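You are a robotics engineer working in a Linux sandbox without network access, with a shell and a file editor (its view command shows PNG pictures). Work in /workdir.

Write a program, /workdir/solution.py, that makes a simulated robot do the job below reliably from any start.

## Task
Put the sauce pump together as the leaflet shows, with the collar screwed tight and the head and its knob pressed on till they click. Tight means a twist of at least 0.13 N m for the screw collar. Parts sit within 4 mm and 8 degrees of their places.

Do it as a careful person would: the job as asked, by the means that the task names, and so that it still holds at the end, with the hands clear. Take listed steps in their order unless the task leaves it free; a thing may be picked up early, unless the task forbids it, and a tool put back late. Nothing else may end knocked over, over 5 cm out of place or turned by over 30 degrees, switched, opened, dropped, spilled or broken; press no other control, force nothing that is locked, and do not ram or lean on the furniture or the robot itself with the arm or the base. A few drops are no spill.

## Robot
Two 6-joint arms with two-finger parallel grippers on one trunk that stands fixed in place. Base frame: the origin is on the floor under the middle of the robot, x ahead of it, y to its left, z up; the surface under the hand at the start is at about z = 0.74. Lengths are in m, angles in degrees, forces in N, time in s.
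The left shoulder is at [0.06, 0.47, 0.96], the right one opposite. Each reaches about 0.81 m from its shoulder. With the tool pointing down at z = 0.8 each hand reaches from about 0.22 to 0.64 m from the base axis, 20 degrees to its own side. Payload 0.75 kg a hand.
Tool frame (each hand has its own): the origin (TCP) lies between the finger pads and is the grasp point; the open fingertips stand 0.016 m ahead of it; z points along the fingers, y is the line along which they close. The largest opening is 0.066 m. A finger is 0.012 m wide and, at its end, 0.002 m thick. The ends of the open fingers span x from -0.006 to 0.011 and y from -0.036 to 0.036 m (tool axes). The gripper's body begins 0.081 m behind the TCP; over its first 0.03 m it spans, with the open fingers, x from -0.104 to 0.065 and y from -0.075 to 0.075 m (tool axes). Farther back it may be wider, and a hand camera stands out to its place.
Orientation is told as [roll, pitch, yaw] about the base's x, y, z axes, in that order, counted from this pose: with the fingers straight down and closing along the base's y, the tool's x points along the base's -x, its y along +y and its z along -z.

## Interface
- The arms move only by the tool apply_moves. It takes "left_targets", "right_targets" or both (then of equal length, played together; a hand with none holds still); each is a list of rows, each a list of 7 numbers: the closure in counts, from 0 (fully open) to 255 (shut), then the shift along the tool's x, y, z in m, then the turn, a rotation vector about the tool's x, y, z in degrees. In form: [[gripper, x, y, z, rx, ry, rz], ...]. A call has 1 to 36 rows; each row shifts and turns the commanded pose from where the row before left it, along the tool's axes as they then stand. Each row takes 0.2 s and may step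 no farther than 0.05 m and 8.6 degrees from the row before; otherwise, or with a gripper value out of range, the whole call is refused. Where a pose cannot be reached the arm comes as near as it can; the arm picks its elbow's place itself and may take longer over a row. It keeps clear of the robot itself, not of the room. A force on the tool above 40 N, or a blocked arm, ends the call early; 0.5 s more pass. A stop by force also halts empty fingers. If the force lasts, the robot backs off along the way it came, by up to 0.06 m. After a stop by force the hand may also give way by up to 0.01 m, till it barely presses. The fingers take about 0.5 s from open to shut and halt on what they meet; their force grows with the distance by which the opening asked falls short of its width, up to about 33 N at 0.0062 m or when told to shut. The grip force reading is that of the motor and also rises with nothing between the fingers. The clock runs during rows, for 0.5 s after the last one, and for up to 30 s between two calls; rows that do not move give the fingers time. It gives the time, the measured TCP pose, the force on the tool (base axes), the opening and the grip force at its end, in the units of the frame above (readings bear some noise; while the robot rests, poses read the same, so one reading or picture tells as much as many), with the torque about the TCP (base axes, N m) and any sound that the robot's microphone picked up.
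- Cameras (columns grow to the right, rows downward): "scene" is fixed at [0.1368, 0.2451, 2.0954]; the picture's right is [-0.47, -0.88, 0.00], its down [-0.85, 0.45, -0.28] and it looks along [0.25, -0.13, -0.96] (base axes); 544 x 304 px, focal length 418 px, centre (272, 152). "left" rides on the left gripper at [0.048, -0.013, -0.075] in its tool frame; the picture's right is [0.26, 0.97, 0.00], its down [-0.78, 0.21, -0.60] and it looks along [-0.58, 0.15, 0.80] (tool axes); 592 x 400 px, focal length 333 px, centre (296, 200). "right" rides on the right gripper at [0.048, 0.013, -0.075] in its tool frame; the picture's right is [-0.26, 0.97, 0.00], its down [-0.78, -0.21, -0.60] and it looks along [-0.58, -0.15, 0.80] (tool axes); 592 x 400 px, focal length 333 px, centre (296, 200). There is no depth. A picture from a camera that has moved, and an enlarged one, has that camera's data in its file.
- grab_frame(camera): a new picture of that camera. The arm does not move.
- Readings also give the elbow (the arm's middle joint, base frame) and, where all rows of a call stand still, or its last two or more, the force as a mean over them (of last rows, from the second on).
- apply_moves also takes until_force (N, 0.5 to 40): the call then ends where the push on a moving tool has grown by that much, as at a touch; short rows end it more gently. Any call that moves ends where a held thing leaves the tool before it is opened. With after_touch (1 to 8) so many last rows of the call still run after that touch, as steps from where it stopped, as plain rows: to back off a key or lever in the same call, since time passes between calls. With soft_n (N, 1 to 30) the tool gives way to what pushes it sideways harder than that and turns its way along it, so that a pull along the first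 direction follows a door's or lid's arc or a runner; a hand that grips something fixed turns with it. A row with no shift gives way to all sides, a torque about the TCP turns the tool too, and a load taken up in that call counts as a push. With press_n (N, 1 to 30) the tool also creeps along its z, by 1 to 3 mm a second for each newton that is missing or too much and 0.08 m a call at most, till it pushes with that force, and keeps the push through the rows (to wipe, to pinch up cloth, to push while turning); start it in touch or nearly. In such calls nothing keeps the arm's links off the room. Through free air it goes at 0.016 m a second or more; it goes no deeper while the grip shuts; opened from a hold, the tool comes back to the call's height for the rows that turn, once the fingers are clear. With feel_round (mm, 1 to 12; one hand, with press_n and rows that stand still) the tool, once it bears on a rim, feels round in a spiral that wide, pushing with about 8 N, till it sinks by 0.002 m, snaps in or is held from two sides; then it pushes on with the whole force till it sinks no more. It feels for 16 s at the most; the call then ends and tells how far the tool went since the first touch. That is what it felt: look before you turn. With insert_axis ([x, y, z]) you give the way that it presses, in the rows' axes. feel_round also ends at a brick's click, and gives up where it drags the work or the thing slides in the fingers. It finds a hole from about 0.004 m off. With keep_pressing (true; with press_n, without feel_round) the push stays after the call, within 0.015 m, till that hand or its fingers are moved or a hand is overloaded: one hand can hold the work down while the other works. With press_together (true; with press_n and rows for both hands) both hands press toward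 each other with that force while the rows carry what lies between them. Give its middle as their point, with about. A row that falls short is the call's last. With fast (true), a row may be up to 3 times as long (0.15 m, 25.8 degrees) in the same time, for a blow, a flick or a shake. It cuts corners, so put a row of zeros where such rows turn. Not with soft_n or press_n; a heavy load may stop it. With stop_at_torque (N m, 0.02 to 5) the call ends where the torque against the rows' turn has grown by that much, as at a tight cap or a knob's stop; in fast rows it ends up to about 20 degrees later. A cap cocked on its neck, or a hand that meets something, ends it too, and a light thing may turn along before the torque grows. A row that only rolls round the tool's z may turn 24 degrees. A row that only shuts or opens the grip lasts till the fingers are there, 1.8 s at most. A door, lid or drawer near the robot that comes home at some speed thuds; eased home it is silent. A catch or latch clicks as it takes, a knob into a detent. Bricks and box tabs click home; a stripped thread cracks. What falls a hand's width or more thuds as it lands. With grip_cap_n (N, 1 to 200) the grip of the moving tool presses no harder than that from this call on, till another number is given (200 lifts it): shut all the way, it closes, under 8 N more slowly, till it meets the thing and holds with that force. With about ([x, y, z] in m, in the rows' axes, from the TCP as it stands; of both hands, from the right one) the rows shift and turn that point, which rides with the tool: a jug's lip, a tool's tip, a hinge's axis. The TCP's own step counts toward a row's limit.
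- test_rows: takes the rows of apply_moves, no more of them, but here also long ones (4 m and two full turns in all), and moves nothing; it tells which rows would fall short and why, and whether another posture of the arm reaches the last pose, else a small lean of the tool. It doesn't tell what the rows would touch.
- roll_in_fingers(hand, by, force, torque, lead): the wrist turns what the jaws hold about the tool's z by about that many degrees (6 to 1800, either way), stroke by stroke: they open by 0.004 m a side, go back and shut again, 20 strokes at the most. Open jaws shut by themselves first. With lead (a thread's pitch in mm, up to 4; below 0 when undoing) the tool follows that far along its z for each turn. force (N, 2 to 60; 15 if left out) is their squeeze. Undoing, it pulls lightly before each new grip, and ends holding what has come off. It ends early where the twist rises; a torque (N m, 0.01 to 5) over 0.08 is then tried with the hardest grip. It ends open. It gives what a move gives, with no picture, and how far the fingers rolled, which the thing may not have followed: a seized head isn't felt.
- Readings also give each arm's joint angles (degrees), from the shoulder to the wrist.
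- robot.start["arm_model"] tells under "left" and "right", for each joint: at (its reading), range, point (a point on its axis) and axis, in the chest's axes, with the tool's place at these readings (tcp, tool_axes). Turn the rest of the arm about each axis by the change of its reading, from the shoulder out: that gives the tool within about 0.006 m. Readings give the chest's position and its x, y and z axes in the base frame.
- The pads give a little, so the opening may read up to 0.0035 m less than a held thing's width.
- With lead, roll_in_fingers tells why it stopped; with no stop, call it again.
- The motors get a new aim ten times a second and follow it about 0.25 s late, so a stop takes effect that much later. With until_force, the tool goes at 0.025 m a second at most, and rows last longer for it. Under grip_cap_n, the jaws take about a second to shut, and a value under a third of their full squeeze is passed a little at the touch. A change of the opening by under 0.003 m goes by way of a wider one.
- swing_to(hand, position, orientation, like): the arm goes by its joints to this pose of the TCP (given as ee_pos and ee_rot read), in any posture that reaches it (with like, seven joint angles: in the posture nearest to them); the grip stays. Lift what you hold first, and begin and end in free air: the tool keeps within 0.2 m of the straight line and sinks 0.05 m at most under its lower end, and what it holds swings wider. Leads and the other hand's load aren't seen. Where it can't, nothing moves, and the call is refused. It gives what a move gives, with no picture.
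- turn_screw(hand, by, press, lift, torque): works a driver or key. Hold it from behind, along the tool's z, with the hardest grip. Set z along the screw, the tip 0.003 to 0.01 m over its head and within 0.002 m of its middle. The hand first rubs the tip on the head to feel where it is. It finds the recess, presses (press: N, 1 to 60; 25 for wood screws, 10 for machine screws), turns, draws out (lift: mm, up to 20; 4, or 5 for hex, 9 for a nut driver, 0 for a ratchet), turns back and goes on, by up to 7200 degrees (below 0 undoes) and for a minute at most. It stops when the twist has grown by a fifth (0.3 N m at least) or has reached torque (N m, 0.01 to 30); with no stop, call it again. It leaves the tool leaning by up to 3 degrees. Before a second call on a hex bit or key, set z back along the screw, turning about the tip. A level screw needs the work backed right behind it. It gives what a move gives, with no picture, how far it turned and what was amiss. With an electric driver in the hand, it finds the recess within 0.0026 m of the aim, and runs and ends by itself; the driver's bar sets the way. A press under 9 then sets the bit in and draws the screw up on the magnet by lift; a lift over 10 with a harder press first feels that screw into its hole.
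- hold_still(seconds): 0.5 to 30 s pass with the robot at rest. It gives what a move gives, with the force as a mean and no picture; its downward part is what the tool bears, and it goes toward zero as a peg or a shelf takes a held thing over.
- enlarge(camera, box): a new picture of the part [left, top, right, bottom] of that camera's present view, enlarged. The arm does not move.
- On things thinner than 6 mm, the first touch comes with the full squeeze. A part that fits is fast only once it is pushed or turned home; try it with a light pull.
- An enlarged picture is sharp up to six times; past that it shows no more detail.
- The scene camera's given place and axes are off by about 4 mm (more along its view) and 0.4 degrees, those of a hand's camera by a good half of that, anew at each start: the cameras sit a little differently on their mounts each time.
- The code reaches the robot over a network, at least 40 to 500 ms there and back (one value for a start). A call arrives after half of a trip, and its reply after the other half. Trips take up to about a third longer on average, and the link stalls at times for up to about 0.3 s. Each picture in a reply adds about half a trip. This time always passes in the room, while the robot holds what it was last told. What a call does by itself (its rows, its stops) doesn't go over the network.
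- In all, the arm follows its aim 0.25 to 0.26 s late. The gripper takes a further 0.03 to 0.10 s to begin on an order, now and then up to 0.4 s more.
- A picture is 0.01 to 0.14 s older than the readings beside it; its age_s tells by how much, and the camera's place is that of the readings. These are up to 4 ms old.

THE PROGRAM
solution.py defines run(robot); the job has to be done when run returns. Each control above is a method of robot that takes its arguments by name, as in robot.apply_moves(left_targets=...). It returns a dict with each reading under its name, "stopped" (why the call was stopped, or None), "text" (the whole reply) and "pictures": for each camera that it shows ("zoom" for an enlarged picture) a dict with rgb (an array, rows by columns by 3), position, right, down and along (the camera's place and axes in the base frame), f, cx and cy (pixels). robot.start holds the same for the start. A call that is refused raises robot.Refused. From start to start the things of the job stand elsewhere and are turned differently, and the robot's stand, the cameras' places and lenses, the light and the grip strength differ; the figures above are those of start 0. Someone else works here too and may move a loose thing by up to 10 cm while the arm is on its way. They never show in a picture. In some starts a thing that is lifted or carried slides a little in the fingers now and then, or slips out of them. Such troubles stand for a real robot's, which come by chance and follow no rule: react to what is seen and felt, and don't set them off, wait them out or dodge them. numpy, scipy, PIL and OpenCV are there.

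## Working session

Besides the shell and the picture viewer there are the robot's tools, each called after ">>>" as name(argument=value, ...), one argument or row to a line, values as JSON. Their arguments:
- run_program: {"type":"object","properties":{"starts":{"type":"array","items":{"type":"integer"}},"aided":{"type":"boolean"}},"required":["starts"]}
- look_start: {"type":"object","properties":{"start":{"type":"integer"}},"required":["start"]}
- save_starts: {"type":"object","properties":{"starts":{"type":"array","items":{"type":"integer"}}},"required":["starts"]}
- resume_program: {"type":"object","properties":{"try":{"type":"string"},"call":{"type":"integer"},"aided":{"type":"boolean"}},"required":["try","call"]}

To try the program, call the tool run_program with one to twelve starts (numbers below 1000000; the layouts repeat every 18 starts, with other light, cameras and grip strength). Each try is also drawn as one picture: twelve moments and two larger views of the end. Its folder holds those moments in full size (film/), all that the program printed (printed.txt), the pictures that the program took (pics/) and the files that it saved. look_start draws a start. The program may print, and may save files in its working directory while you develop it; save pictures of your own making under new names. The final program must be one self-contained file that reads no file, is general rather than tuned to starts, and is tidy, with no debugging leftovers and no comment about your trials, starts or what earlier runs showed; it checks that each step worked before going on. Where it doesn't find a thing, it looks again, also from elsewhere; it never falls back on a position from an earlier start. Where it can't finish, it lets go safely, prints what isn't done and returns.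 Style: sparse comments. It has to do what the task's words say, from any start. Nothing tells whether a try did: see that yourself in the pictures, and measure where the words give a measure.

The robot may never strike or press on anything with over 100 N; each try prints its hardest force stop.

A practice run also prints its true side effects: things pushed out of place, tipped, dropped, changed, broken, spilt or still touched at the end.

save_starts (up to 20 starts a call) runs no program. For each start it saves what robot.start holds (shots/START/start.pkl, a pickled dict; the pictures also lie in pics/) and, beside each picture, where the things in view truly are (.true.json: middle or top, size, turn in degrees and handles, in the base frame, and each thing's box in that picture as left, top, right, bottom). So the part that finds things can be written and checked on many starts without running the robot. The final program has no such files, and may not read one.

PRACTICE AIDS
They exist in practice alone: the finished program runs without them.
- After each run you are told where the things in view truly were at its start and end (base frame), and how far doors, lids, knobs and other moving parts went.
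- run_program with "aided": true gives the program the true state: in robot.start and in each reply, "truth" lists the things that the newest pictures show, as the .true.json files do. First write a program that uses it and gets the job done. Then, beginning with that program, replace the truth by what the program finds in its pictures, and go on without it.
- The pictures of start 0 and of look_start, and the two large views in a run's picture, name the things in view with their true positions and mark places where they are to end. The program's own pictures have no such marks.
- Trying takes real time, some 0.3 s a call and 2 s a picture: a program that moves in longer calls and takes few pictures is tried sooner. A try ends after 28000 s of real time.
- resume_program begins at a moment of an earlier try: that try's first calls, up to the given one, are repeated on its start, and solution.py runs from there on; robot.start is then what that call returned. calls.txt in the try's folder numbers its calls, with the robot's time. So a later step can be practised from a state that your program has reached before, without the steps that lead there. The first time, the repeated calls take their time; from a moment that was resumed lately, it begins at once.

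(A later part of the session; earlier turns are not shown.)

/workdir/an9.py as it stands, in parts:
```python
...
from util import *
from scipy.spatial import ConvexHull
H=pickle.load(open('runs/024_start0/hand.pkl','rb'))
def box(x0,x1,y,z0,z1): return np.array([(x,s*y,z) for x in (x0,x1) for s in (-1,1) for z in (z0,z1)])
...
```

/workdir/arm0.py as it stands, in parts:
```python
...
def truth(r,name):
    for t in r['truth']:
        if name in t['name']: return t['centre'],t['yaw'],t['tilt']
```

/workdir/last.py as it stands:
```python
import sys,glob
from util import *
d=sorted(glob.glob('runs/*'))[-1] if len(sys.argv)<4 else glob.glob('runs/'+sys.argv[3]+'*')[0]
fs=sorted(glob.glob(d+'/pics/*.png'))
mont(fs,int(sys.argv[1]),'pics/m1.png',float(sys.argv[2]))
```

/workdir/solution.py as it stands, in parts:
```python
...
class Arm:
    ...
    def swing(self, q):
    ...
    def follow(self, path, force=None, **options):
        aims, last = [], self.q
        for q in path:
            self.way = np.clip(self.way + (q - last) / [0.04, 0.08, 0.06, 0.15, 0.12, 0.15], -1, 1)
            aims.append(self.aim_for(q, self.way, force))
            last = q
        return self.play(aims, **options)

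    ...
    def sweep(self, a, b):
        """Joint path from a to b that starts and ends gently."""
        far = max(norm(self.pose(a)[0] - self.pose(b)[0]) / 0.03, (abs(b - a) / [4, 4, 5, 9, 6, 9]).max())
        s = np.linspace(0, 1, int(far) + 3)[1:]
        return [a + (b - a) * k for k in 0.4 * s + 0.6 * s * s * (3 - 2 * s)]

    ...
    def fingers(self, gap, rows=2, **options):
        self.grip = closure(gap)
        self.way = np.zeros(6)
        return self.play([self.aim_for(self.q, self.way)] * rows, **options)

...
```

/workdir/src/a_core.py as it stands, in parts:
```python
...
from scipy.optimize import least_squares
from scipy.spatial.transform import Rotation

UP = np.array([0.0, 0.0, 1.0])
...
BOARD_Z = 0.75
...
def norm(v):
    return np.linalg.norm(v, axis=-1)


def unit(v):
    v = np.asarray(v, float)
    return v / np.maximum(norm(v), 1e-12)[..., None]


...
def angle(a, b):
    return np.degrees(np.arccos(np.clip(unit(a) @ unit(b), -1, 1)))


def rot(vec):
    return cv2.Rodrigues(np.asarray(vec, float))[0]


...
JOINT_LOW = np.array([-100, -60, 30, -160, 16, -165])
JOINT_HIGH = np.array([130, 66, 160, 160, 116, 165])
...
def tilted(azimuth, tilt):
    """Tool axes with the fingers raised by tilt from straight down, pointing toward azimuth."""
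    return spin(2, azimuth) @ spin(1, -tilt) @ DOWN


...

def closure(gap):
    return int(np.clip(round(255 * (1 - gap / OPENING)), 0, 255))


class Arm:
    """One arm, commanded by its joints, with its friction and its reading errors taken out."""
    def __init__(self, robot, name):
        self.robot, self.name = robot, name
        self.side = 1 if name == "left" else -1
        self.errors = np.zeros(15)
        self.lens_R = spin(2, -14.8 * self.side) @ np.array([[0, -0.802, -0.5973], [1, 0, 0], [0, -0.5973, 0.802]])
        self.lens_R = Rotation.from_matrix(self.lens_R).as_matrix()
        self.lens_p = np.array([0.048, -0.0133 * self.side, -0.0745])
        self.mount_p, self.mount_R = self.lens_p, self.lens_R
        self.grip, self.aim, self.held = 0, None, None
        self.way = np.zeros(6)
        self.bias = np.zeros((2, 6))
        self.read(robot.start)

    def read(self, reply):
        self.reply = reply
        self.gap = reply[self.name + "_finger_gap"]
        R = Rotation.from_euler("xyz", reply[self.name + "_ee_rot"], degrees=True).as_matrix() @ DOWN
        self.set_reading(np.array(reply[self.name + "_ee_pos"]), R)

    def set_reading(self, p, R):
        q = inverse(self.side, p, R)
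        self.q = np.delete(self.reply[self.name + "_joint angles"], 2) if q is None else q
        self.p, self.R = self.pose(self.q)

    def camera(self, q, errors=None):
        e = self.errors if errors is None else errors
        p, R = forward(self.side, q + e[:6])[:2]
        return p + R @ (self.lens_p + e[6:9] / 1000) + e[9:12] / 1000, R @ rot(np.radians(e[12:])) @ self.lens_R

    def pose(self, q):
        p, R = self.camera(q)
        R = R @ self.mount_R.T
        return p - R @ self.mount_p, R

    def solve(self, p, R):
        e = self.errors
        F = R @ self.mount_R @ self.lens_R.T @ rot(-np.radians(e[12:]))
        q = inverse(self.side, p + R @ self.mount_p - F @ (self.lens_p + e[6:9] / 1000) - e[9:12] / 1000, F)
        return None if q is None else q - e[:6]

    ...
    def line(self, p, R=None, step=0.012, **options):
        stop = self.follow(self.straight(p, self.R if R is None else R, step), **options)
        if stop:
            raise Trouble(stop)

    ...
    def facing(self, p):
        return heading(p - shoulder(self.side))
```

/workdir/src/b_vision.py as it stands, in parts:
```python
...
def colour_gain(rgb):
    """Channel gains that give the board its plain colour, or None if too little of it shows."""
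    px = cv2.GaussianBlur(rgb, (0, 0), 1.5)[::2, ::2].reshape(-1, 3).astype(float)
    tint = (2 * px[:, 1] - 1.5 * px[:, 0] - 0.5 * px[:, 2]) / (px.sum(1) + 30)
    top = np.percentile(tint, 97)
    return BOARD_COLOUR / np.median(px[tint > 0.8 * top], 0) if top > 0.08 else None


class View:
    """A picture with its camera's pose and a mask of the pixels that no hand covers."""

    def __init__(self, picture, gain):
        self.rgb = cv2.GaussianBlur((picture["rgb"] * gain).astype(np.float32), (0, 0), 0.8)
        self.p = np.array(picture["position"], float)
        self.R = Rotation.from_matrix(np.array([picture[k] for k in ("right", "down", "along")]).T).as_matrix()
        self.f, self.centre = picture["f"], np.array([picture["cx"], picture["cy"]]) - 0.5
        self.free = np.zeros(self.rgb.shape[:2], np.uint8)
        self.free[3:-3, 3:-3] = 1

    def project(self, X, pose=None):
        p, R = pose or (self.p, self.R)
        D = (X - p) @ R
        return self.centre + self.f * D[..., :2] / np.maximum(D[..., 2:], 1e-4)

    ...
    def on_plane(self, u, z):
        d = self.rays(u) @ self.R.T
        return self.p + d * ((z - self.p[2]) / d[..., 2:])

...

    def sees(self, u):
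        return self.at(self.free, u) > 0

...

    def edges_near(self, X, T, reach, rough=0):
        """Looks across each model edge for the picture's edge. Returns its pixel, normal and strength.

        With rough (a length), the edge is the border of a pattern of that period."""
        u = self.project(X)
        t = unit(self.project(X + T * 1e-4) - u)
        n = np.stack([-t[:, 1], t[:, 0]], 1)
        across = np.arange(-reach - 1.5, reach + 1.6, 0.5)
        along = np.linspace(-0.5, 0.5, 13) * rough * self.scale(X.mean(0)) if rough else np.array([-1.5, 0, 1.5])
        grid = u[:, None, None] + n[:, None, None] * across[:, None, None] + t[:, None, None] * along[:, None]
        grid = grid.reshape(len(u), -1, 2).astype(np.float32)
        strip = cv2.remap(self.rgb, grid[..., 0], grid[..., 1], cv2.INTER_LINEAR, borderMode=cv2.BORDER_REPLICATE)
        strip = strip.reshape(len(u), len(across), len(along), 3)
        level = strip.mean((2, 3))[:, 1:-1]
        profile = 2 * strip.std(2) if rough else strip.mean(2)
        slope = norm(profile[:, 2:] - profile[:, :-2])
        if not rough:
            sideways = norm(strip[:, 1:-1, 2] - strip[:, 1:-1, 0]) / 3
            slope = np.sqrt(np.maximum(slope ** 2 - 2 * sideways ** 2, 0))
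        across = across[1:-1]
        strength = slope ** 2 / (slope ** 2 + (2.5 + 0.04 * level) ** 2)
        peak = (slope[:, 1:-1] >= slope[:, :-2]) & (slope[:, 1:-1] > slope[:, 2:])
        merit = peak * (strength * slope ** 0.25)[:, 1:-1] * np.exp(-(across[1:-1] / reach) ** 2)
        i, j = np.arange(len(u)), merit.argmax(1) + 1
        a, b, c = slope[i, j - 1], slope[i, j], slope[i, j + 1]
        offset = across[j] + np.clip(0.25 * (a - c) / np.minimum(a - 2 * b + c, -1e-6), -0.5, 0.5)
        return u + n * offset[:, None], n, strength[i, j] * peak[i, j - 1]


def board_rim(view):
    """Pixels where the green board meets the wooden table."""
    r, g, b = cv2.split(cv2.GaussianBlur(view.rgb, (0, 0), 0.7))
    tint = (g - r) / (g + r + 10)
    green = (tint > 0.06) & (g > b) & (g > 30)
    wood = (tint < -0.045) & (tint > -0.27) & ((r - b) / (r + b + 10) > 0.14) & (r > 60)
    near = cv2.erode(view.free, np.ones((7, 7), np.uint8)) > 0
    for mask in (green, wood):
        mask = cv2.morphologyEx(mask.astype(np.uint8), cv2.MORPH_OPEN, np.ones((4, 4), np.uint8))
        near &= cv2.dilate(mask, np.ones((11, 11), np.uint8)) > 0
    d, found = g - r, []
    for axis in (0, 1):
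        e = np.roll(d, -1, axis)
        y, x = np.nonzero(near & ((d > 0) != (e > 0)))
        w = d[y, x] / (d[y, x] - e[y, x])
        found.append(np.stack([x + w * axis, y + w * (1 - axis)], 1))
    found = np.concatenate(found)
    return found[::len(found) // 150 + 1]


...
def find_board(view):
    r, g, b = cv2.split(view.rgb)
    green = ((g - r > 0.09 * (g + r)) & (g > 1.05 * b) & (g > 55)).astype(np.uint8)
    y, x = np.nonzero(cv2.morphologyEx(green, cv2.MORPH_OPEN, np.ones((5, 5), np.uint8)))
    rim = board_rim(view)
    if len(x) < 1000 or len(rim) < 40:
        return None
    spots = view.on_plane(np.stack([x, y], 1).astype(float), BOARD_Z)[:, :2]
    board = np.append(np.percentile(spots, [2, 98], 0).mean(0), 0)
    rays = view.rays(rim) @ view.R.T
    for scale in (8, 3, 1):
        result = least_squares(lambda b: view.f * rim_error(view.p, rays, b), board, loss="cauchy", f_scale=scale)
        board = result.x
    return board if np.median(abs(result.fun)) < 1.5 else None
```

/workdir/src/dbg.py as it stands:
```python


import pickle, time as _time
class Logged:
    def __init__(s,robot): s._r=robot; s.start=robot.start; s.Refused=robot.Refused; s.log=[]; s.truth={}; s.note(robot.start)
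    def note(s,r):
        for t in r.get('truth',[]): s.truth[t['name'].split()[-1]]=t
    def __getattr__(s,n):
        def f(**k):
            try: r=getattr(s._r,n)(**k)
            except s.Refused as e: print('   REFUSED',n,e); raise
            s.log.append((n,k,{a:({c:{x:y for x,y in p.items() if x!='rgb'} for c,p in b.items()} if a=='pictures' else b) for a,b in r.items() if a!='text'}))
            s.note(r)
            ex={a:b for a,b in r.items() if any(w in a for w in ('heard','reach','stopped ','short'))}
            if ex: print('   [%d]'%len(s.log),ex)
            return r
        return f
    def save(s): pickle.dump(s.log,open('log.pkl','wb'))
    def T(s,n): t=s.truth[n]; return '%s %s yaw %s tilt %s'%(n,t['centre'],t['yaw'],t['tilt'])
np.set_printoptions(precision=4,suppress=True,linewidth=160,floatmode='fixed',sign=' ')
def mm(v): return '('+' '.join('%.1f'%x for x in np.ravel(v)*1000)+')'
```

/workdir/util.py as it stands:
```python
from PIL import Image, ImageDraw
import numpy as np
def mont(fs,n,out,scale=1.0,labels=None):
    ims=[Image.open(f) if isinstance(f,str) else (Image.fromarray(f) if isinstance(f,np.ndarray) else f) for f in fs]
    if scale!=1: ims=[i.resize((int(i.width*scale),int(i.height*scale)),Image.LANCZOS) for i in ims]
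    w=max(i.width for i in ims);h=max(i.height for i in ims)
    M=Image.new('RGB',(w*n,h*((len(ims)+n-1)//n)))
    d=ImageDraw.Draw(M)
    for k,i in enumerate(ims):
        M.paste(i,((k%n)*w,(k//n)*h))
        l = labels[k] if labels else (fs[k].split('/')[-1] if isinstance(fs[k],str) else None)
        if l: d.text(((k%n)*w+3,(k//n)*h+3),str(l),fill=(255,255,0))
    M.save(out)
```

View /workdir/pics/m1.png

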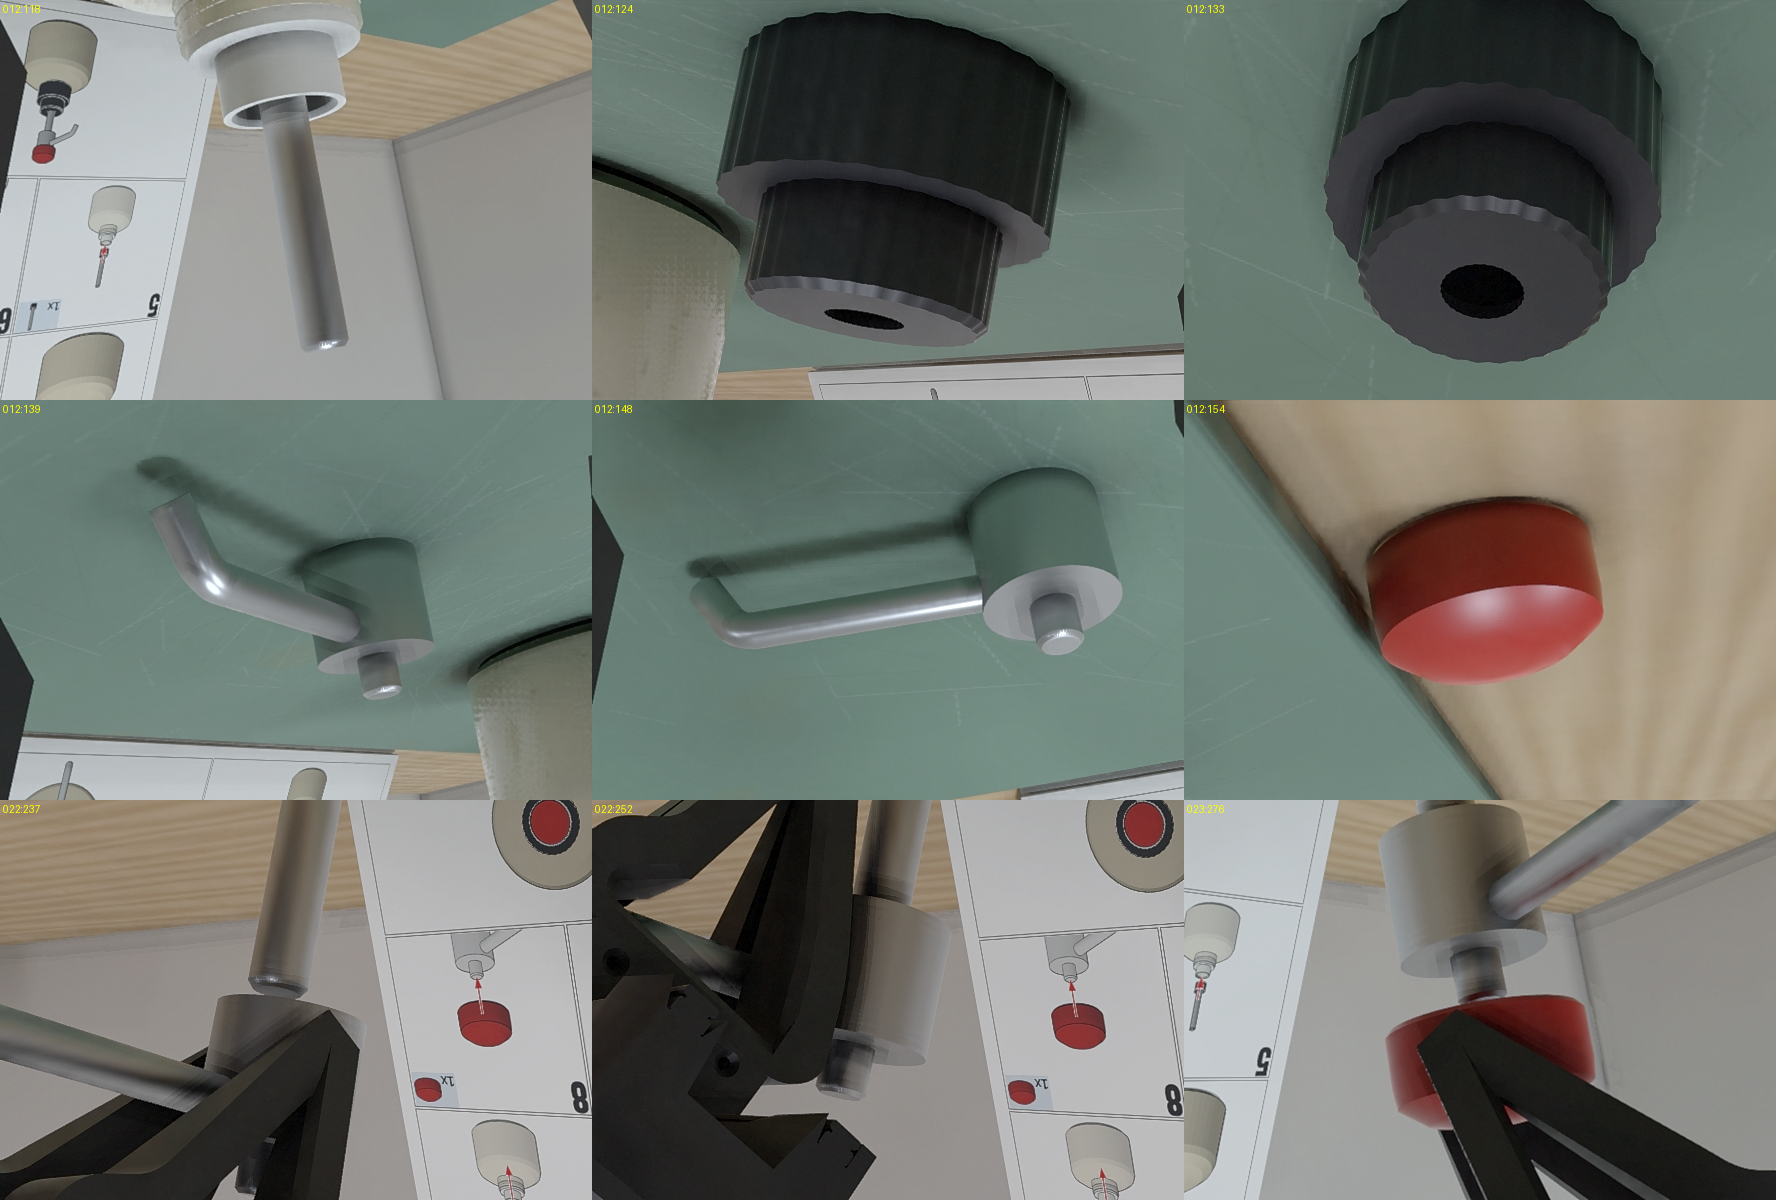

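```bash
cd /workdir && cat > src/c_shapes.py <<'E'


# ---------------------------------------------------------------- shapes

def frame(axis):
    """Axes whose z is the given one, turned as little as may be from the base's."""
    turn = np.cross(UP, unit(axis))
    return rot((unit(turn) if norm(turn) > 1e-6 else np.eye(3)[0]) * np.radians(angle(UP, axis)))


def around(r, z, t):
    return np.stack(np.broadcast_arrays(r * np.cos(t), r * np.sin(t), z), -1)


class Turned:
    """A body of revolution. Its outline is (radius, height) in mm, outward from the bottom, inward at the top."""

    def __init__(self, outline, colour, rings=(), base=(0, 0, 0), axis=UP, rough=0):
        self.outline = np.array(outline, float) / 1000
        self.colour, self.rings, self.rough = colour, rings, rough / 1000
        self.base, self.R = np.array(base) / 1000, frame(axis)
        self.section = np.zeros((640, 340), np.uint8)
        cv2.fillPoly(self.section, [np.round(self.outline * 5000 + [0, 5]).astype(np.int32)], 1)

    def holds(self, P):
        P = (P - self.base) @ self.R * 5000
        return self.section[np.clip(P[..., 2] + 5.5, 0, 639).astype(int),
                            np.minimum(np.hypot(P[..., 0], P[..., 1]) + 0.5, 339).astype(int)] > 0

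    def faces(self):
        for a, b in zip(self.outline, np.roll(self.outline, -1, 0)):
            if a[0] or b[0]:
                yield a, b, unit([b[1] - a[1], a[0] - b[0]])

    def skin(self, step):
        """Points spread over the surface, and their normals."""
        P, N = [], []
        for a, b, n in self.faces():
            rows = max(round(norm(b - a) / step), 1)
            for k in range(rows):
                r, z = a + (b - a) * (k + 0.5) / rows
                count = round(2 * np.pi * r * norm(b - a) / rows / step ** 2)
                t = (np.arange(count) + 0.38 * k) * 2 * np.pi / max(count, 1)
                P.append(around(r, z, t))
                N.append(around(*n, t))
        return np.concatenate(P) @ self.R.T + self.base, np.concatenate(N) @ self.R.T

    def edges(self, eye, step):
        """Points on the rims and on the sides' outline as seen from eye: tangents, normals, roughness."""
        eye, out = (eye - self.base) @ self.R, []
        for i in self.rings:
            corner = self.outline[i]
            t = np.linspace(0, 2 * np.pi, int(np.clip(2 * np.pi * corner[0] / step, 12, 90)), endpoint=False)
            way = unit(corner - self.outline[i - 1]) + unit(self.outline[(i + 1) % len(self.outline)] - corner)
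            out.append((around(*corner, t), around(1, 0, t + np.pi / 2), around(*unit([way[1], -way[0]]), t), 0))
        for a, b, n in self.faces():
            reach = n[0] * norm(eye[:2])
            lean = a @ n - eye[2] * n[1]
            if reach > abs(lean) and norm(b - a) > 0.003:
                count = int(min(norm(b - a) / step + 1, 40))
                r, z = (a + (b - a) * (np.arange(count)[:, None] + 0.5) / count).T
                for sign in (-1, 1):
                    t = np.full(count, np.arctan2(eye[1], eye[0]) + sign * np.arccos(lean / reach))
                    out.append((around(r, z, t), around(*unit(b - a), t), around(*n, t), self.rough))
        return [(P @ self.R.T + self.base, T @ self.R.T, N @ self.R.T, np.full(len(P), k)) for P, T, N, k in out]


class Ball(Turned):
    def __init__(self, radius, colour):
        t = np.linspace(0, np.pi, 11)
        super().__init__(radius * np.stack([np.sin(t).round(6), 1 - np.cos(t)], 1), colour)
        self.radius = radius / 1000

    def edges(self, eye, step):
        t = np.linspace(0, 2 * np.pi, 32, endpoint=False)
        sight = eye - self.radius * UP
        R, lean = frame(sight), self.radius / norm(sight)
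        N = around(np.sqrt(1 - lean ** 2), lean, t) @ R.T
        return [(self.radius * (N + UP), around(1, 0, t + np.pi / 2) @ R.T, N, 0 * t)]


class Shape:
    """A part's pieces, about the z axis with the origin in the middle of its underside."""

    def __init__(self, *pieces):
        self.pieces = pieces
        corners = np.concatenate([around(*p.outline.T[:, :, None], np.arange(24) * np.pi / 12).reshape(-1, 3)
                                  @ p.R.T + p.base for p in pieces])
        self.corners = corners
        self.height = corners[:, 2].max()
        self.middle = UP * self.height / 2
        self.size = norm(corners - self.middle).max()
        self.cloud = np.concatenate([p.skin(0.003 + self.size / 20)[0] for p in pieces])

    def holds(self, P):
        return np.any([p.holds(P) for p in self.pieces], 0)

    def hides(self, P, eye):
        d = unit(eye - P)
        mid = ((self.middle - P) * d).sum(1)
        half = self.size ** 2 - norm(P + d * mid[:, None] - self.middle) ** 2
        half = np.sqrt(np.maximum(half, 0))
        near, hidden = (half > 0) & (mid + half > 0), np.zeros(len(P), bool)
        first, last = np.maximum(mid - half, 0)[near, None], (mid + half)[near, None]
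        s = first + (last - first) * np.linspace(0.03, 1, 48) ** 1.5
        hidden[near] = self.holds(P[near, None] + d[near, None] * s[..., None]).any(1)
        return hidden


SHAPES = {
    "crock": Shape(Turned([(0, 0), (57, 0), (60, 4), (60, 66), (57.6, 76.5), (24.2, 88), (24.2, 108), (16.3, 108),
                           (16.3, 4), (0, 4)], "cream", (4, 6, 7))),
    "barrel": Shape(Turned([(0, 0), (15.5, 0), (15.5, 92), (22.5, 92), (22.5, 96), (15.5, 96), (15.5, 112),
                            (12.8, 112), (12.8, 4), (0, 4)], "pale", (1, 3, 4, 5, 6, 7))),
    "ball": Shape(Ball(8, "blue")),
    "spring": Shape(Turned([(8.5, 0), (11, 0), (11, 60), (8.5, 60)], "wire", (1, 2, 3), rough=4.4)),
    "plunger": Shape(Turned([(0, 0), (12, 0), (12, 16), (0, 16)], "black", (1, 2)),
                     Turned([(0, 16), (6, 16), (6, 99), (5, 100), (0, 100)], "chrome", (1, 3))),
    "collar": Shape(Turned([(24.5, 0), (28.7, 0), (28.7, 27), (20.7, 27), (20.7, 40.5), (19.5, 42), (6.7, 42),
                            (6.7, 37), (24.5, 22)], "black", (0, 1, 2, 3, 5, 6))),
    "head": Shape(Turned([(6, 0), (15, 0), (15, 26), (5, 26), (5, 35), (4, 36), (0, 36), (0, 17), (6, 17)],
                         "chrome", (1, 2, 3, 5)),
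                  Turned([(0, 0), (4.5, 0), (4.5, 52), (0, 52)], "chrome", base=(14, 0, 18), axis=(1, 0, 0.1)),
                  Turned([(0, 0), (4.5, 0), (4.5, 18), (0, 18)], "chrome", (2,), base=(66, 0, 23), axis=(1, 0, -1))),
    "knob": Shape(Turned([(5, 0), (20, 0), (20, 15), (12, 19), (0, 20.3), (0, 10), (5, 10)], "red", (0, 1, 2))),
}


class Thing:
    """A part at a pose."""

    def __init__(self, name, p, R=np.eye(3)):
        self.name, self.shape = name, SHAPES[name]
        self.p, self.R = np.array(p, float), R

    def at(self, P):
        return self.p + P @ self.R.T

    def own(self, X):
        return (X - self.p) @ self.R

    def moved(self, shift=0, turn=np.eye(3), about=0):
        return Thing(self.name, about + turn @ (self.p - about) + shift, turn @ self.R)

    @property
    def axis(self):
        return self.R[:, 2]

    @property
    def middle(self):
        return self.at(self.shape.middle)

    @property
    def top(self):
        return self.at(2 * self.shape.middle)

    def edges(self, eye, step, others=()):
        """Edge points that show from eye, their tangents and their roughness."""
        P, T, N, rough = map(np.concatenate, zip(*[e for p in self.shape.pieces for e in p.edges(self.own(eye), step)]))
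        clear = unhidden(self.at(P + 0.0005 * N), eye, [self, *others])
        return self.at(P[clear]), T[clear] @ self.R.T, rough[clear]


def unhidden(X, eye, things):
    clear = np.ones(len(X), bool)
    for thing in things:
        clear[clear] = ~thing.shape.hides(thing.own(X[clear]), thing.own(eye))
    return clear


# ---------------------------------------------------------------- fitting

def match(view, thing, reach, others=(), pose=None):
    """Model edge points with the picture's edges nearest to them: point, pixel, normal, strength."""
    eye, R = pose or (view.p, view.R)
    scale = view.scale(thing.middle)
    X, T, rough = thing.edges(eye, max(3 / scale, 0.001), others)
    seen = view.sees(view.project(X, pose)) & ((X - eye) @ R[:, 2] > 0.03)
    found = [(X[k], *view.edges_near(X[k], T[k], max(reach * scale, 2), period, pose))
             for period in set(rough[seen]) for k in [seen & (rough == period)]]
    return [np.concatenate(column) for column in zip(*found)] if seen.sum() > 5 else None


def fit(views, loose, others=(), reaches=(0.003, 0.002, 0.001, 0.001)):
    """Moves things, and the cameras a little, till the models lie on the pictures' edges.

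    loose holds (thing, pivot, doubt): how far, in mm and degrees, it may be off along and about the base's axes.
    Returns the things and, for each, the share of its edge that was found."""
    doubt = np.concatenate([d for _, _, d in loose] + [v.doubt for v in views])
    doubt = doubt * np.tile([0.001] * 3 + [np.pi / 180] * 3, len(doubt) // 6)
    x = np.zeros(len(doubt))

    def placed():
        d = (x * doubt).reshape(-1, 6)
        return ([t.moved(k[:3], rot(k[3:]), pivot) for (t, pivot, _), k in zip(loose, d)],
                [(v.p + k[:3], rot(k[3:]) @ v.R) for v, k in zip(views, d[len(loose):])])

    for reach in reaches:
        things, poses = placed()
        rows, share = [], np.zeros((len(loose), 2))
        for i, thing in enumerate(things):
            pivot = loose[i][1] + (x * doubt)[6 * i:6 * i + 3]
            for j, (view, (eye, R)) in enumerate(zip(views, poses)):
                found = match(view, thing, reach, [*things[:i], *things[i + 1:], *others], (eye, R))
                if found is None:
                    continue
                X, u, n, strength = found
                D, scale = (X - eye) @ R, view.scale(thing.middle)
                noise = np.hypot(0.4, 0.00012 * scale)
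                error = ((view.project(X, (eye, R)) - u) * n).sum(1) / noise
                pull = np.c_[n, -(n * D[:, :2]).sum(1) / D[:, 2]] @ R.T * view.f / D[:, 2:] / noise
                J = np.zeros((len(X), len(x) // 6, 6))
                J[:, i] = np.c_[pull, np.cross(X - pivot, pull)]
                J[:, len(loose) + j] = -np.c_[pull, np.cross(X - eye, pull)]
                rows.append((J.reshape(len(X), -1) * doubt, error, strength * min(1, 30 / len(X)),
                             np.full(len(X), max(reach * scale / noise / 4, 1.2))))
                share[i] += [(strength / (1 + (error / 3) ** 4)).sum(), len(X)]
        if not rows:
            break
        J, error, weight, width = map(np.concatenate, zip(*rows))
        step = np.zeros(len(x))
        for ease in (3, 2, 1.4, 1, 1):
            w = weight / (1 + ((error + J @ step) / (ease * width)) ** 2) ** 2
            step = -np.linalg.solve((J.T * w) @ J + np.eye(len(x)), J.T @ (w * error) + x)
        x = x + step
    return placed()[0], share[:, 0] / np.maximum(share[:, 1], 20)
E
python3 - <<'E'
s=open('/workdir/src/b_vision.py').read()
s=s.replace("def edges_near(self, X, T, reach, rough=0):","def edges_near(self, X, T, reach, rough=0, pose=None):")
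s=s.replace("""        u = self.project(X)
        t = unit(self.project(X + T * 1e-4) - u)""","""        u = self.project(X, pose)
        t = unit(self.project(X + T * 1e-4, pose) - u)""")
s=s.replace("        self.free = np.zeros","        self.doubt = np.zeros(6)\n        self.free = np.zeros")
s=s.replace("wood = (tint < -0.045) & (tint > -0.27) & ((r - b) / (r + b + 10) > 0.14) & (r > 60)","wood = (tint < -0.03) & (tint > -0.27) & ((r - b) / (r + b + 10) > 0.12) & (r > 60)")
s=s.replace("g - r > 0.09 * (g + r)","g - r > 0.07 * (g + r)")
open('/workdir/src/b_vision.py','w').write(s)
E
cat > dev.py <<'E'
import glob,json,pickle,time,sys,os
for f in sorted(glob.glob('/workdir/src/[a-z]_*.py')): exec(compile(open(f).read(),f,'exec'))
from PIL import Image
from util import mont
np.set_printoptions(precision=4,suppress=True,linewidth=170)
def mm(v): return '('+' '.join('%.1f'%x for x in np.ravel(v)*1000)+')'
def picture(a):
    r,n=a.split(':'); f=glob.glob('/workdir/runs/%s*/pics/%s*.png'%(r,n))[0]
    j=json.load(open(f[:-4]+'.json')); j['rgb']=np.array(Image.open(f).convert('RGB')); return j
def draw(view,things,pose=None,k=1,others=(),edges=False):
    im=(255*np.clip(view.rgb/255,0,1)**.7).astype(np.uint8); im[view.free==0]=im[view.free==0]//2+[60,0,0]
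    im=cv2.resize(im,None,fx=k,fy=k,interpolation=cv2.INTER_CUBIC)
    eye=(pose or (view.p,))[0]
    for t in things:
        X,T,_=t.edges(eye,max(4/k/view.scale(t.middle),.0005),[o for o in [*things,*others] if o is not t])
        X=X[(X-eye)@view.R[:,2]>.02]
        for u in view.project(X,pose): 
            if abs(u).max()<5000: cv2.circle(im,tuple(((u+.5)*k*16-8).round().astype(int).tolist()),14,(255,255,0),-1,cv2.LINE_AA,4)
    return im
E
cat > an10.py <<'E'
exec(open('dev.py').read())
for k in range(18):
    s=pickle.load(open('shots/%d/start.pkl'%k,'rb')); p=s['pictures']['scene']; g=colour_gain(p['rgb']); v=View(p,g)
    print(k,find_board(v),len(board_rim(v)))
print({k:v for k,v in picture('012:124').items() if k!='rgb'})
print({k:len(s.cloud) for k,s in SHAPES.items()})
E
python3 an10.py; ls runs/012*/ runs/012*/pics | head -30
```

```text
0 [0.5356 0.0001 0.2642] 140
1 [ 0.543   0.0979 -0.3815] 144
2 [ 0.5379  0.0146 -0.4247] 150
3 [0.5809 0.0117 0.1527] 141
4 [ 0.5462  0.0993 -0.0465] 132
5 [0.5408 0.0127 0.3223] 145
6 [ 0.5194  0.0127 -0.2987] 146
7 [0.5383 0.1038 0.1793] 133
8 [0.538  0.0136 0.0929] 137
9 [ 0.5372  0.2132 -0.0892] 134
10 [0.5811 0.0158 0.1727] 143
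11 [ 0.5416  0.0156 -0.3381] 127
12 [ 0.5309  0.1116 -0.1437] 129
13 [ 0.5367  0.0216 -0.2782] 139
14 [0.5332 0.0098 0.2894] 129
15 [ 0.5288  0.0184 -0.0147] 123
16 [ 0.5302  0.0127 -0.1582] 127
17 [ 0.5332  0.0119 -0.0875] 138
{'position': [0.4338, 0.3258, 0.8288], 'right': [0.8178, 0.5346, -0.2128], 'down': [0.2574, -0.0089, 0.9663], 'along': [0.5147, -0.845, -0.1449], 'f': 1158.8, 'cx': 282.1, 'cy': 351.3, 'age_s': 0.021}
{'crock': 1335, 'barrel': 660, 'ball': 72, 'spring': 365, 'plunger': 183, 'collar': 694, 'head': 135, 'knob': 285}
runs/012_start0/:
calls.txt
film
film.png
log.pkl
pics
printed.txt
solution.py

runs/012_start0/pics:
118_zoom.json
118_zoom.png
124_zoom.json
124_zoom.png
128_zoom.json
128_zoom.png
133_zoom.json
133_zoom.png
139_zoom.json
139_zoom.png
144_zoom.json
144_zoom.png
148_zoom.json
148_zoom.png
154_zoom.json
154_zoom.png
159_zoom.json
159_zoom.png
164_zoom.json
164_zoom.png
```

```bash
cd /workdir && python3 - <<'E'
import re
s=open('src/b_vision.py').read()
a=s.index("    def sees(self, u):"); b=s.index("    def edges_near")
s=s[:a]+'''    def sees(self, X, margin=0.0015):
        u = self.project(X)
        seen = (u > 3).all(1) & (u < np.array(self.rgb.shape[1::-1]) - 4).all(1) & ((X - self.p) @ self.R[:, 2] > 0.03)
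        for hand in self.hands:
            seen &= ~hand.hides(X, self.p, margin)
        return seen

'''+s[b:]
s=s.replace('''        self.doubt = np.zeros(6)
        self.free = np.zeros(self.rgb.shape[:2], np.uint8)
        self.free[3:-3, 3:-3] = 1
''','''        self.doubt, self.hands = np.zeros(6), []
''')
s=s.replace('"""A picture with its camera\'s pose and a mask of the pixels that no hand covers."""','"""A picture with its camera\'s pose, how far that may be off, and the hands that may hide things."""')
s=s.replace("    near = cv2.erode(view.free, np.ones((7, 7), np.uint8)) > 0\n","    near = np.ones(r.shape, bool)\n")
s=s.replace("""    found = np.concatenate(found)
""","""    found = np.concatenate(found)
    found = found[view.sees(view.on_plane(found, BOARD_Z), 0.004)]
""")
open('src/b_vision.py','w').write(s)

s=open('src/c_shapes.py').read()
s=s.replace("seen = view.sees(view.project(X, pose)) & ((X - eye) @ R[:, 2] > 0.03)","seen = view.sees(X)")
s=s.replace("    eye, R = pose or (view.p, view.R)\n","    eye = pose[0] if pose else view.p\n")
s=s.replace('''# ---------------------------------------------------------------- fitting
''','''def box(x, y, z):
    return [(a, b, c) for a in x for b in y for c in z]


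FINGER = np.array(box((-4.8, 4.8), (0, 2.2), (16,)) + box((-31,), (7, 20), (-58,)) + box((13,), (0, 18), (-20,))
                  + box((24,), (0, 32), (-42, -66)) + box((-25,), (7, 20), (-70,)))
HAND_PIECES = [np.array(corners) / 1000 for corners in (
    FINGER, FINGER * [1, -1, 1], box((-28, 24), (-75, 75), (-70, -100)), box((-32, 32), (-35, 35), (-100, -230)),
    box((-115, -30), (-25, 25), (-88, -135)), box((24, 65), (-26, 26), (-82, -105)))]
HAND_PLANES = np.array([np.resize(np.unique(ConvexHull(c).equations.round(6), axis=0), (16, 4)) for c in HAND_PIECES])
HAND_SPREAD = np.array([0.5, -0.5, 0, 0, 0, 0])


class Hand:
    """The room that a gripper takes up."""

    def __init__(self, p, R, gap, pieces=6):
        self.p, self.R, self.gap, self.pieces = p, R, gap, pieces

    def corners(self):
        return self.p + np.concatenate([c + [0, k * self.gap, 0] for c, k in zip(HAND_PIECES, HAND_SPREAD)]) @ self.R.T

    def beyond(self, X):
        planes = HAND_PLANES[:self.pieces]
        offset = planes[..., 3] - planes[..., 1] * HAND_SPREAD[:self.pieces, None] * self.gap
        return (((X - self.p) @ self.R) @ planes[..., :3].reshape(-1, 3).T).reshape(-1, *offset.shape) + offset

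    def distance(self, X):
        return self.beyond(X).max(2).min(initial=1.0)

    def hides(self, X, eye, margin):
        a, b = self.beyond(X) - margin, self.beyond(eye) - margin
        s = a / (a - b + 1e-12)
        return (np.where(b < a, s, 0).max(2) < np.where(b < a, 1, s).min(2).clip(max=1)).any(1)


# ---------------------------------------------------------------- fitting
''')
open('src/c_shapes.py','w').write(s)

s=open('src/a_core.py').read()
s=s.replace("from scipy.spatial.transform","from scipy.spatial import ConvexHull\nfrom scipy.spatial.transform")
s=s.replace('''        self.read(robot.start)

''','''        self.read(robot.start)
        start = View(robot.start["pictures"][name], 1)
        self.told_p, self.told_R = (start.p - self.p) @ self.R, self.R.T @ start.R
        self.gain = None

''')
s+='''
    def hand(self, pieces=6):
        return Hand(self.p, self.R, self.gap + 0.002 * (self.held is not None), pieces)

    def look(self, target=None, size=None):
        """A picture from this hand, enlarged to show that size round the target if one is given."""
        if target is None:
            picture = self.robot.grab_frame(camera=self.name)["pictures"][self.name]
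        else:
            start = self.robot.start["pictures"][self.name]
            whole = np.array(start["rgb"].shape[1::-1])
            eye, R = self.camera(self.q)
            D = (target - eye) @ R
            span = whole * np.clip(start["f"] * size / D[2] / whole[1], 0.2, 1)
            corner = np.clip(whole / 2 + start["f"] * D[:2] / D[2] - span / 2, 0, whole - span)
            area = np.r_[corner, corner + span].astype(int).tolist()
            picture = self.robot.enlarge(camera=self.name, box=area)["pictures"]["zoom"]
        if self.gain is None:
            self.gain = colour_gain(picture["rgb"])
        view = View(picture, 1 if self.gain is None else self.gain)
        R = view.R @ self.told_R.T
        self.set_reading(view.p - R @ self.told_p, R)
        view.q, view.hands = self.q, [self.hand(2)]
        view.p, view.R = self.camera(self.q)
        view.doubt = np.array([1, 1, 0.8, 0.2, 0.2, 0.2])
        return view

    def viewpoint(self, target, far, tilt, turn):
        """Joints that show the target clear of the fingers, from that far and turned so far off the arm's line."""
        R = tilted(self.facing(target) + self.side * turn, tilt)
        q = self.solve(target - R @ (far * unit([-0.3, 0.08 * self.side, 0.95]) + self.mount_p), R)
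        return q if allowed(q) else None
'''
s=s.replace('''def closure(gap):''','''def allowed(q):
    return q is not None and (q > JOINT_LOW).all() and (q < JOINT_HIGH).all()


def closure(gap):''')
open('src/a_core.py','w').write(s)
s=open('dev.py').read()
s=s.replace("; im[view.free==0]=im[view.free==0]//2+[60,0,0]","").replace("X=X[(X-eye)@view.R[:,2]>.02]","X=X[view.sees(X)]")
s=s.replace("[a-z]_*.py","[a-y]_*.py")
open('dev.py','w').write(s)
E
python3 - <<'E'
exec(open('/workdir/dev.py').read())
print([len(np.unique(ConvexHull(c).equations.round(6), axis=0)) for c in HAND_PIECES])
class Rb: start=pickle.load(open('/workdir/shots/0/start.pkl','rb'))
for C in ([.505,.01],[.505,.21],[.555,.01]):
  for n in ('left','right'):
    a=Arm(Rb,n); c=np.array(C+[.8]); s=a.side; b=np.array([C[0]+.03,C[1],.75])
    print(C,n)
    for t,far,tilt,turn in ((b+[-.12,s*.3,0],.33,0,-25),(b+[.12,s*.3,0],.35,15,-5),(b+[.0,s*.15,0],.35,10,-50),(c,.3,5,40),(c,.3,10,-40),(c+[0,0,.05],.25,38,-10),(c,.45,25,10)):
        q=a.viewpoint(t,far,tilt,turn); print('   ',None if q is None else (q.round(),a.pose(q)[0].round(2)))
E
```

```text
[13, 13, 6, 6, 6, 6]
[0.505, 0.01] left
    (array([ 23.,  -3., 107.,   0.,  76., -27.]), array([0.37, 0.34, 0.99]))
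    (array([15., 17., 83.,  1., 65., -5.]), array([0.54, 0.34, 0.98]))
    (array([ 22.,  24.,  69.,   9.,  82., -62.]), array([0.51, 0.26, 0.99]))
    None
    None
    (array([ 41.,  13., 101.,  18.,  31., -28.]), array([0.43, 0.11, 0.96]))
    (array([ 59.,  -3.,  93., -10.,  67.,  25.]), array([0.31, 0.13, 1.08]))
[0.505, 0.01] right
    (array([ 25.,  -1., 105.,  -0.,  76., -27.]), array([ 0.37, -0.32,  0.99]))
    (array([17., 18., 81.,  1., 66., -5.]), array([ 0.54, -0.32,  0.98]))
    (array([ 24.,  27.,  65.,   9.,  83., -62.]), array([ 0.51, -0.24,  0.99]))
    None
    None
    (array([ 42.,  15.,  97.,  18.,  32., -27.]), array([ 0.43, -0.09,  0.96]))
    (array([ 60.,  -0.,  89., -10.,  68.,  24.]), array([ 0.31, -0.11,  1.08]))
[0.505, 0.21] left
    (array([ -8.,  -8., 113.,  -0.,  75., -27.]), array([0.36, 0.51, 0.99]))
    (array([-4., 13., 88.,  1., 64., -6.]), array([0.53, 0.5 , 0.98]))
    (array([ -1.,   9.,  92.,   9.,  75., -66.]), array([0.48, 0.44, 0.99]))
    (array([37., 22., 70., -4., 84., 47.]), array([0.45, 0.19, 1.01]))
    (array([ 22.,  14.,  84.,   8.,  76., -50.]), array([0.47, 0.28, 1.  ]))
    (array([ 23.,  -9., 128.,  25.,  26., -36.]), array([0.41, 0.28, 0.96]))
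    (array([ 50., -26., 114., -13.,  70.,  32.]), array([0.28, 0.27, 1.08]))
[0.505, 0.21] right
    (array([ 46.,  22.,  73.,  -0.,  85., -26.]), array([ 0.39, -0.13,  0.99]))
    (array([33., 38., 48.,  1., 79., -5.]), array([ 0.55, -0.15,  0.98]))
    None
    None
    None
    (array([ 53.,  51.,  35.,  10.,  57., -16.]), array([0.45, 0.1 , 0.96]))
    (array([65., 39., 30., -8., 87., 17.]), array([0.33, 0.06, 1.08]))
[0.555, 0.01] left
    (array([ 20.,   6.,  96.,  -0.,  78., -26.]), array([0.42, 0.34, 0.99]))
    (array([14., 27., 67.,  1., 71., -5.]), array([0.58, 0.34, 0.98]))
    (array([ 20.,  35.,  52.,   9.,  89., -60.]), array([0.55, 0.26, 0.99]))
    None
    None
    (array([ 38.,  19.,  92.,  16.,  34., -26.]), array([0.48, 0.1 , 0.96]))
    (array([ 55.,   4.,  84., -10.,  69.,  23.]), array([0.35, 0.11, 1.08]))
[0.555, 0.01] right
    (array([ 23.,   7.,  94.,  -0.,  78., -26.]), array([ 0.42, -0.32,  0.99]))
    (array([16., 28., 65.,  1., 72., -5.]), array([ 0.59, -0.32,  0.98]))
    (array([ 22.,  38.,  46.,   9.,  91., -60.]), array([ 0.56, -0.24,  0.99]))
    None
    None
    (array([ 40.,  21.,  88.,  16.,  35., -25.]), array([ 0.48, -0.08,  0.96]))
    (array([55.,  6., 81., -9., 69., 23.]), array([ 0.35, -0.1 ,  1.08]))
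```

```bash
cd /workdir && cat > x8.py <<'E'
PARK=np.array([0,-42,135,0,75,0.])
def mosaic(robot,whole,X,gain):
    view=View(whole,gain); h,w=whole['rgb'].shape[:2]; tw,th=w//4,h//4
    u=view.project(X); low=np.clip(u.min(0).astype(int),0,[w-tw,h-th]); 
    rgb=cv2.resize(whole['rgb'],None,fx=4,fy=4)
    for i,j in {tuple(k) for k in ((np.clip(u,0,[w-1,h-1])-low)//[tw,th]).astype(int).tolist()}:
        x,y=int(min(low[0]+i*tw,w-tw)),int(min(low[1]+j*th,h-th))
        r=robot.enlarge(camera='scene',box=[x,y,x+tw,y+th]); robot.views.append(dict(tag='tile',call=len(robot.log),box=(x,y)))
def shot(robot,a,tag,*args):
    v=a.look(*args); robot.views.append(dict(tag=tag,call=len(robot.log),arm=a.name,q=v.q,gap=a.gap,truth=dict(robot.truth)))
def go(a,q):
    s=a.follow(a.sweep(a.q,q)+[q])
    if s: print('GO',s)
def run(robot):
    robot=Logged(robot); robot.views=[]
    arms=[Arm(robot,'left'),Arm(robot,'right')]
    try:
        for a in arms: a.swing(PARK)
        whole=robot.grab_frame(camera='scene')['pictures']['scene']; robot.views.append(dict(tag='scene',call=len(robot.log),truth=dict(robot.truth)))
        gain=colour_gain(whole['rgb']); b=find_board(View(whole,gain)); print(b)
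        X=np.array([(b[0]+x,b[1]+y,z) for x in np.linspace(-.27,.17,12) for y in np.linspace(-.42,.40,20) for z in (.74,.8)])
        mosaic(robot,whole,X,gain)
        c=np.array([b[0]-.03,b[1],.8]); b=np.array([b[0],b[1],.75])
        for a in arms:
            s=a.side
            for k,(t,far,tilt,turn) in enumerate(((b+[-.12,s*.3,0],.33,0,-10),(b+[.12,s*.28,0],.35,15,10),(c,.32,25,-45),(c,.27,30,-10),(c,.32,25,40),(c,.45,20,5))):
                for more in (0,8,16,24,32):
                    q=a.viewpoint(t,far,tilt+more,turn)
                    if q is not None and a.pose(q)[0][2]>.92: break
                else: print('no view',a.name,k); continue
                go(a,q); shot(robot,a,'cal')
                if k==1:
                    a.fingers(.02,3); shot(robot,a,'cal'); a.grip=0
            for n in ('barrel','ball','spring','plunger','collar','head','knob'):
                t=np.array(robot.truth[n]['centre'])
                if (t[1]>c[1]-.03)!=(s>0): continue
                for tilt in (15,25,35,45):
                    q=a.viewpoint(t,.26,tilt,-12)
                    if q is not None: break
                else: print('no look',n); continue
                if a.pose(q)[0][2]<.9: print('low',n); continue
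                go(a,q); shot(robot,a,n,t,.16)
            go(a,PARK)
    finally:
        robot.save(); pickle.dump(robot.views,open('views.pkl','wb'))
        print('time',arms[1].reply['time'],len(robot.log))
E
cat src/[a-c]_*.py src/dbg.py x8.py > solution.py
```

```text
(no output)
```

>>> run_program(
  starts=[0,2,9],
  aided=true,
)

```text
start 0: the program ran to its end; ended at 78 s after 54 calls; force stops 0; side effects: none; picture: runs/025_start0/film.png
truly, at the start (base frame, m): pump barrel middle [0.628, -0.06, 0.806], turned 132.0 degrees; valve ball middle [0.549, 0.345, 0.758], turned -34.0 degrees; pump spring middle [0.343, 0.125, 0.77], turned -33.0 degrees; pump plunger middle [0.535, 0.25, 0.8], turned -90.0 degrees; screw collar middle [0.525, 0.169, 0.771], turned -20.0 degrees; pump head middle [0.507, -0.213, 0.768], turned -5.0 degrees; push knob middle [0.353, 0.001, 0.75], turned 101.0 degrees; sauce crock middle [0.505, 0.01, 0.804], turned -90.0 degrees; green prep board middle [0.535, 0.01, 0.749], turned -90.0 degrees; brown drumette middle [0.47, -0.438, 0.758], turned -176.0 degrees
truly, at the end (base frame, m): pump barrel middle [0.628, -0.06, 0.806], turned 132.0 degrees; pump spring middle [0.343, 0.125, 0.77], turned -33.0 degrees; pump plunger middle [0.535, 0.25, 0.8], turned -90.0 degrees; screw collar middle [0.525, 0.169, 0.771], turned -20.0 degrees; pump head middle [0.507, -0.213, 0.768], turned -5.0 degrees; push knob middle [0.353, 0.001, 0.75], turned 101.0 degrees; yellow drumette middle [0.47, -0.499, 0.759], turned -2.0 degrees; brown drumette middle [0.47, -0.438, 0.758], turned -176.0 degrees; oblong dish middle [0.47, -0.5, 0.746], turned 180.0 degrees; red drumette middle [0.47,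 -0.562, 0.758], turned 176.0 degrees; dip tub middle [0.51, -0.7, 0.756], turned -90.0 degrees
[ 0.5357  0.0004  0.2698]
time 78.0 54

start 2: the program ran to its end; ended at 80 s after 53 calls; force stops 0; side effects: none; picture: runs/025_start2/film.png
truly, at the start (base frame, m): pump barrel middle [0.305, 0.197, 0.759], turned -87.0 degrees; valve ball middle [0.609, 0.26, 0.758], turned 96.0 degrees; pump spring middle [0.56, 0.13, 0.78], turned -56.0 degrees; pump plunger middle [0.535, 0.25, 0.8], turned -90.0 degrees; screw collar middle [0.336, 0.071, 0.761], turned -162.0 degrees; pump head middle [0.497, -0.333, 0.768], turned -53.0 degrees; push knob middle [0.391, -0.075, 0.76], turned -163.0 degrees; sauce crock middle [0.505, 0.01, 0.804], turned -90.0 degrees; green prep board middle [0.535, 0.01, 0.749], turned -90.0 degrees
truly, at the end (base frame, m): pump barrel middle [0.305, 0.197, 0.759], turned -87.0 degrees; valve ball middle [0.609, 0.26, 0.758], turned 96.0 degrees; pump spring middle [0.56, 0.13, 0.78], turned -56.0 degrees; pump plunger middle [0.535, 0.25, 0.8], turned -90.0 degrees; screw collar middle [0.336, 0.071, 0.761], turned -162.0 degrees; pump head middle [0.497, -0.333, 0.768], turned -53.0 degrees; push knob middle [0.391, -0.075, 0.76], turned -163.0 degrees; yellow drumette middle [0.47, -0.499, 0.759], turned -2.0 degrees; brown drumette middle [0.47, -0.438, 0.758], turned -176.0 degrees; oblong dish middle [0.47, -0.5, 0.746], turned 180.0 degrees; red drumette middle [0.47, -0.562, 0.758], turned 176.0 degrees; dip tub middle [0.51, -0.7, 0.756], turned -90.0 degrees
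[ 0.5381  0.0127 -0.2754]
time 80.2 53

start 9: the program ran to its end; ended at 72 s after 49 calls; force stops 0; side effects: none; picture: runs/025_start9/film.png
truly, at the start (base frame, m): pump barrel middle [0.299, 0.125, 0.76], turned 97.0 degrees; valve ball middle [0.611, 0.348, 0.758], turned -156.0 degrees; pump spring middle [0.353, 0.215, 0.77], turned -63.0 degrees; pump plunger middle [0.535, 0.45, 0.8], turned -90.0 degrees; screw collar middle [0.644, 0.123, 0.771], turned -150.0 degrees; pump head middle [0.547, 0.027, 0.768], turned -88.0 degrees; push knob middle [0.572, -0.066, 0.76], turned 158.0 degrees; sauce crock middle [0.505, 0.21, 0.804], turned -90.0 degrees; leaflet middle [0.664, -0.68, 0.873], turned -90.0 degrees; green prep board middle [0.535, 0.21, 0.749], turned -90.0 degrees; red drumette middle [0.47, -0.362, 0.758], turned 176.0 degrees
truly, at the end (base frame, m): pump barrel middle [0.299, 0.125, 0.76], turned 97.0 degrees; valve ball middle [0.611, 0.348, 0.758], turned -156.0 degrees; pump spring middle [0.353, 0.215, 0.77], turned -63.0 degrees; pump plunger middle [0.535, 0.45, 0.8], turned -90.0 degrees; screw collar middle [0.644, 0.123, 0.771], turned -150.0 degrees; pump head middle [0.547, 0.027, 0.768], turned -88.0 degrees; push knob middle [0.572, -0.066, 0.76], turned 158.0 degrees; red drumette middle [0.47, -0.362, 0.758], turned 176.0 degrees; dip tub middle [0.51, -0.5, 0.756], turned -90.0 degrees; oblong dish middle [0.47, -0.3, 0.746], turned 180.0 degrees; brown drumette middle [0.47, -0.238, 0.758], turned -176.0 degrees; sauce crock middle [0.505, 0.21, 0.804], turned -90.0 degrees
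[ 0.5365  0.2131  0.0633]
no view right 2
no view right 4
low collar
time 71.5 49
```

```bash
cd /workdir; ls runs | tail -4
```

```text
024_start0
025_start0
025_start2
025_start9
```

```bash
cd /workdir && python3 last.py 6 0.5 025_start2; ls -la --time-style=full-iso runs/025_*/printed.txt | cut -c30-
```

```text
026-12-21 17:42:01.361309900 +0000 runs/025_start0/printed.txt
026-12-21 17:42:01.476744083 +0000 runs/025_start2/printed.txt
026-12-21 17:41:53.143442208 +0000 runs/025_start9/printed.txt
```

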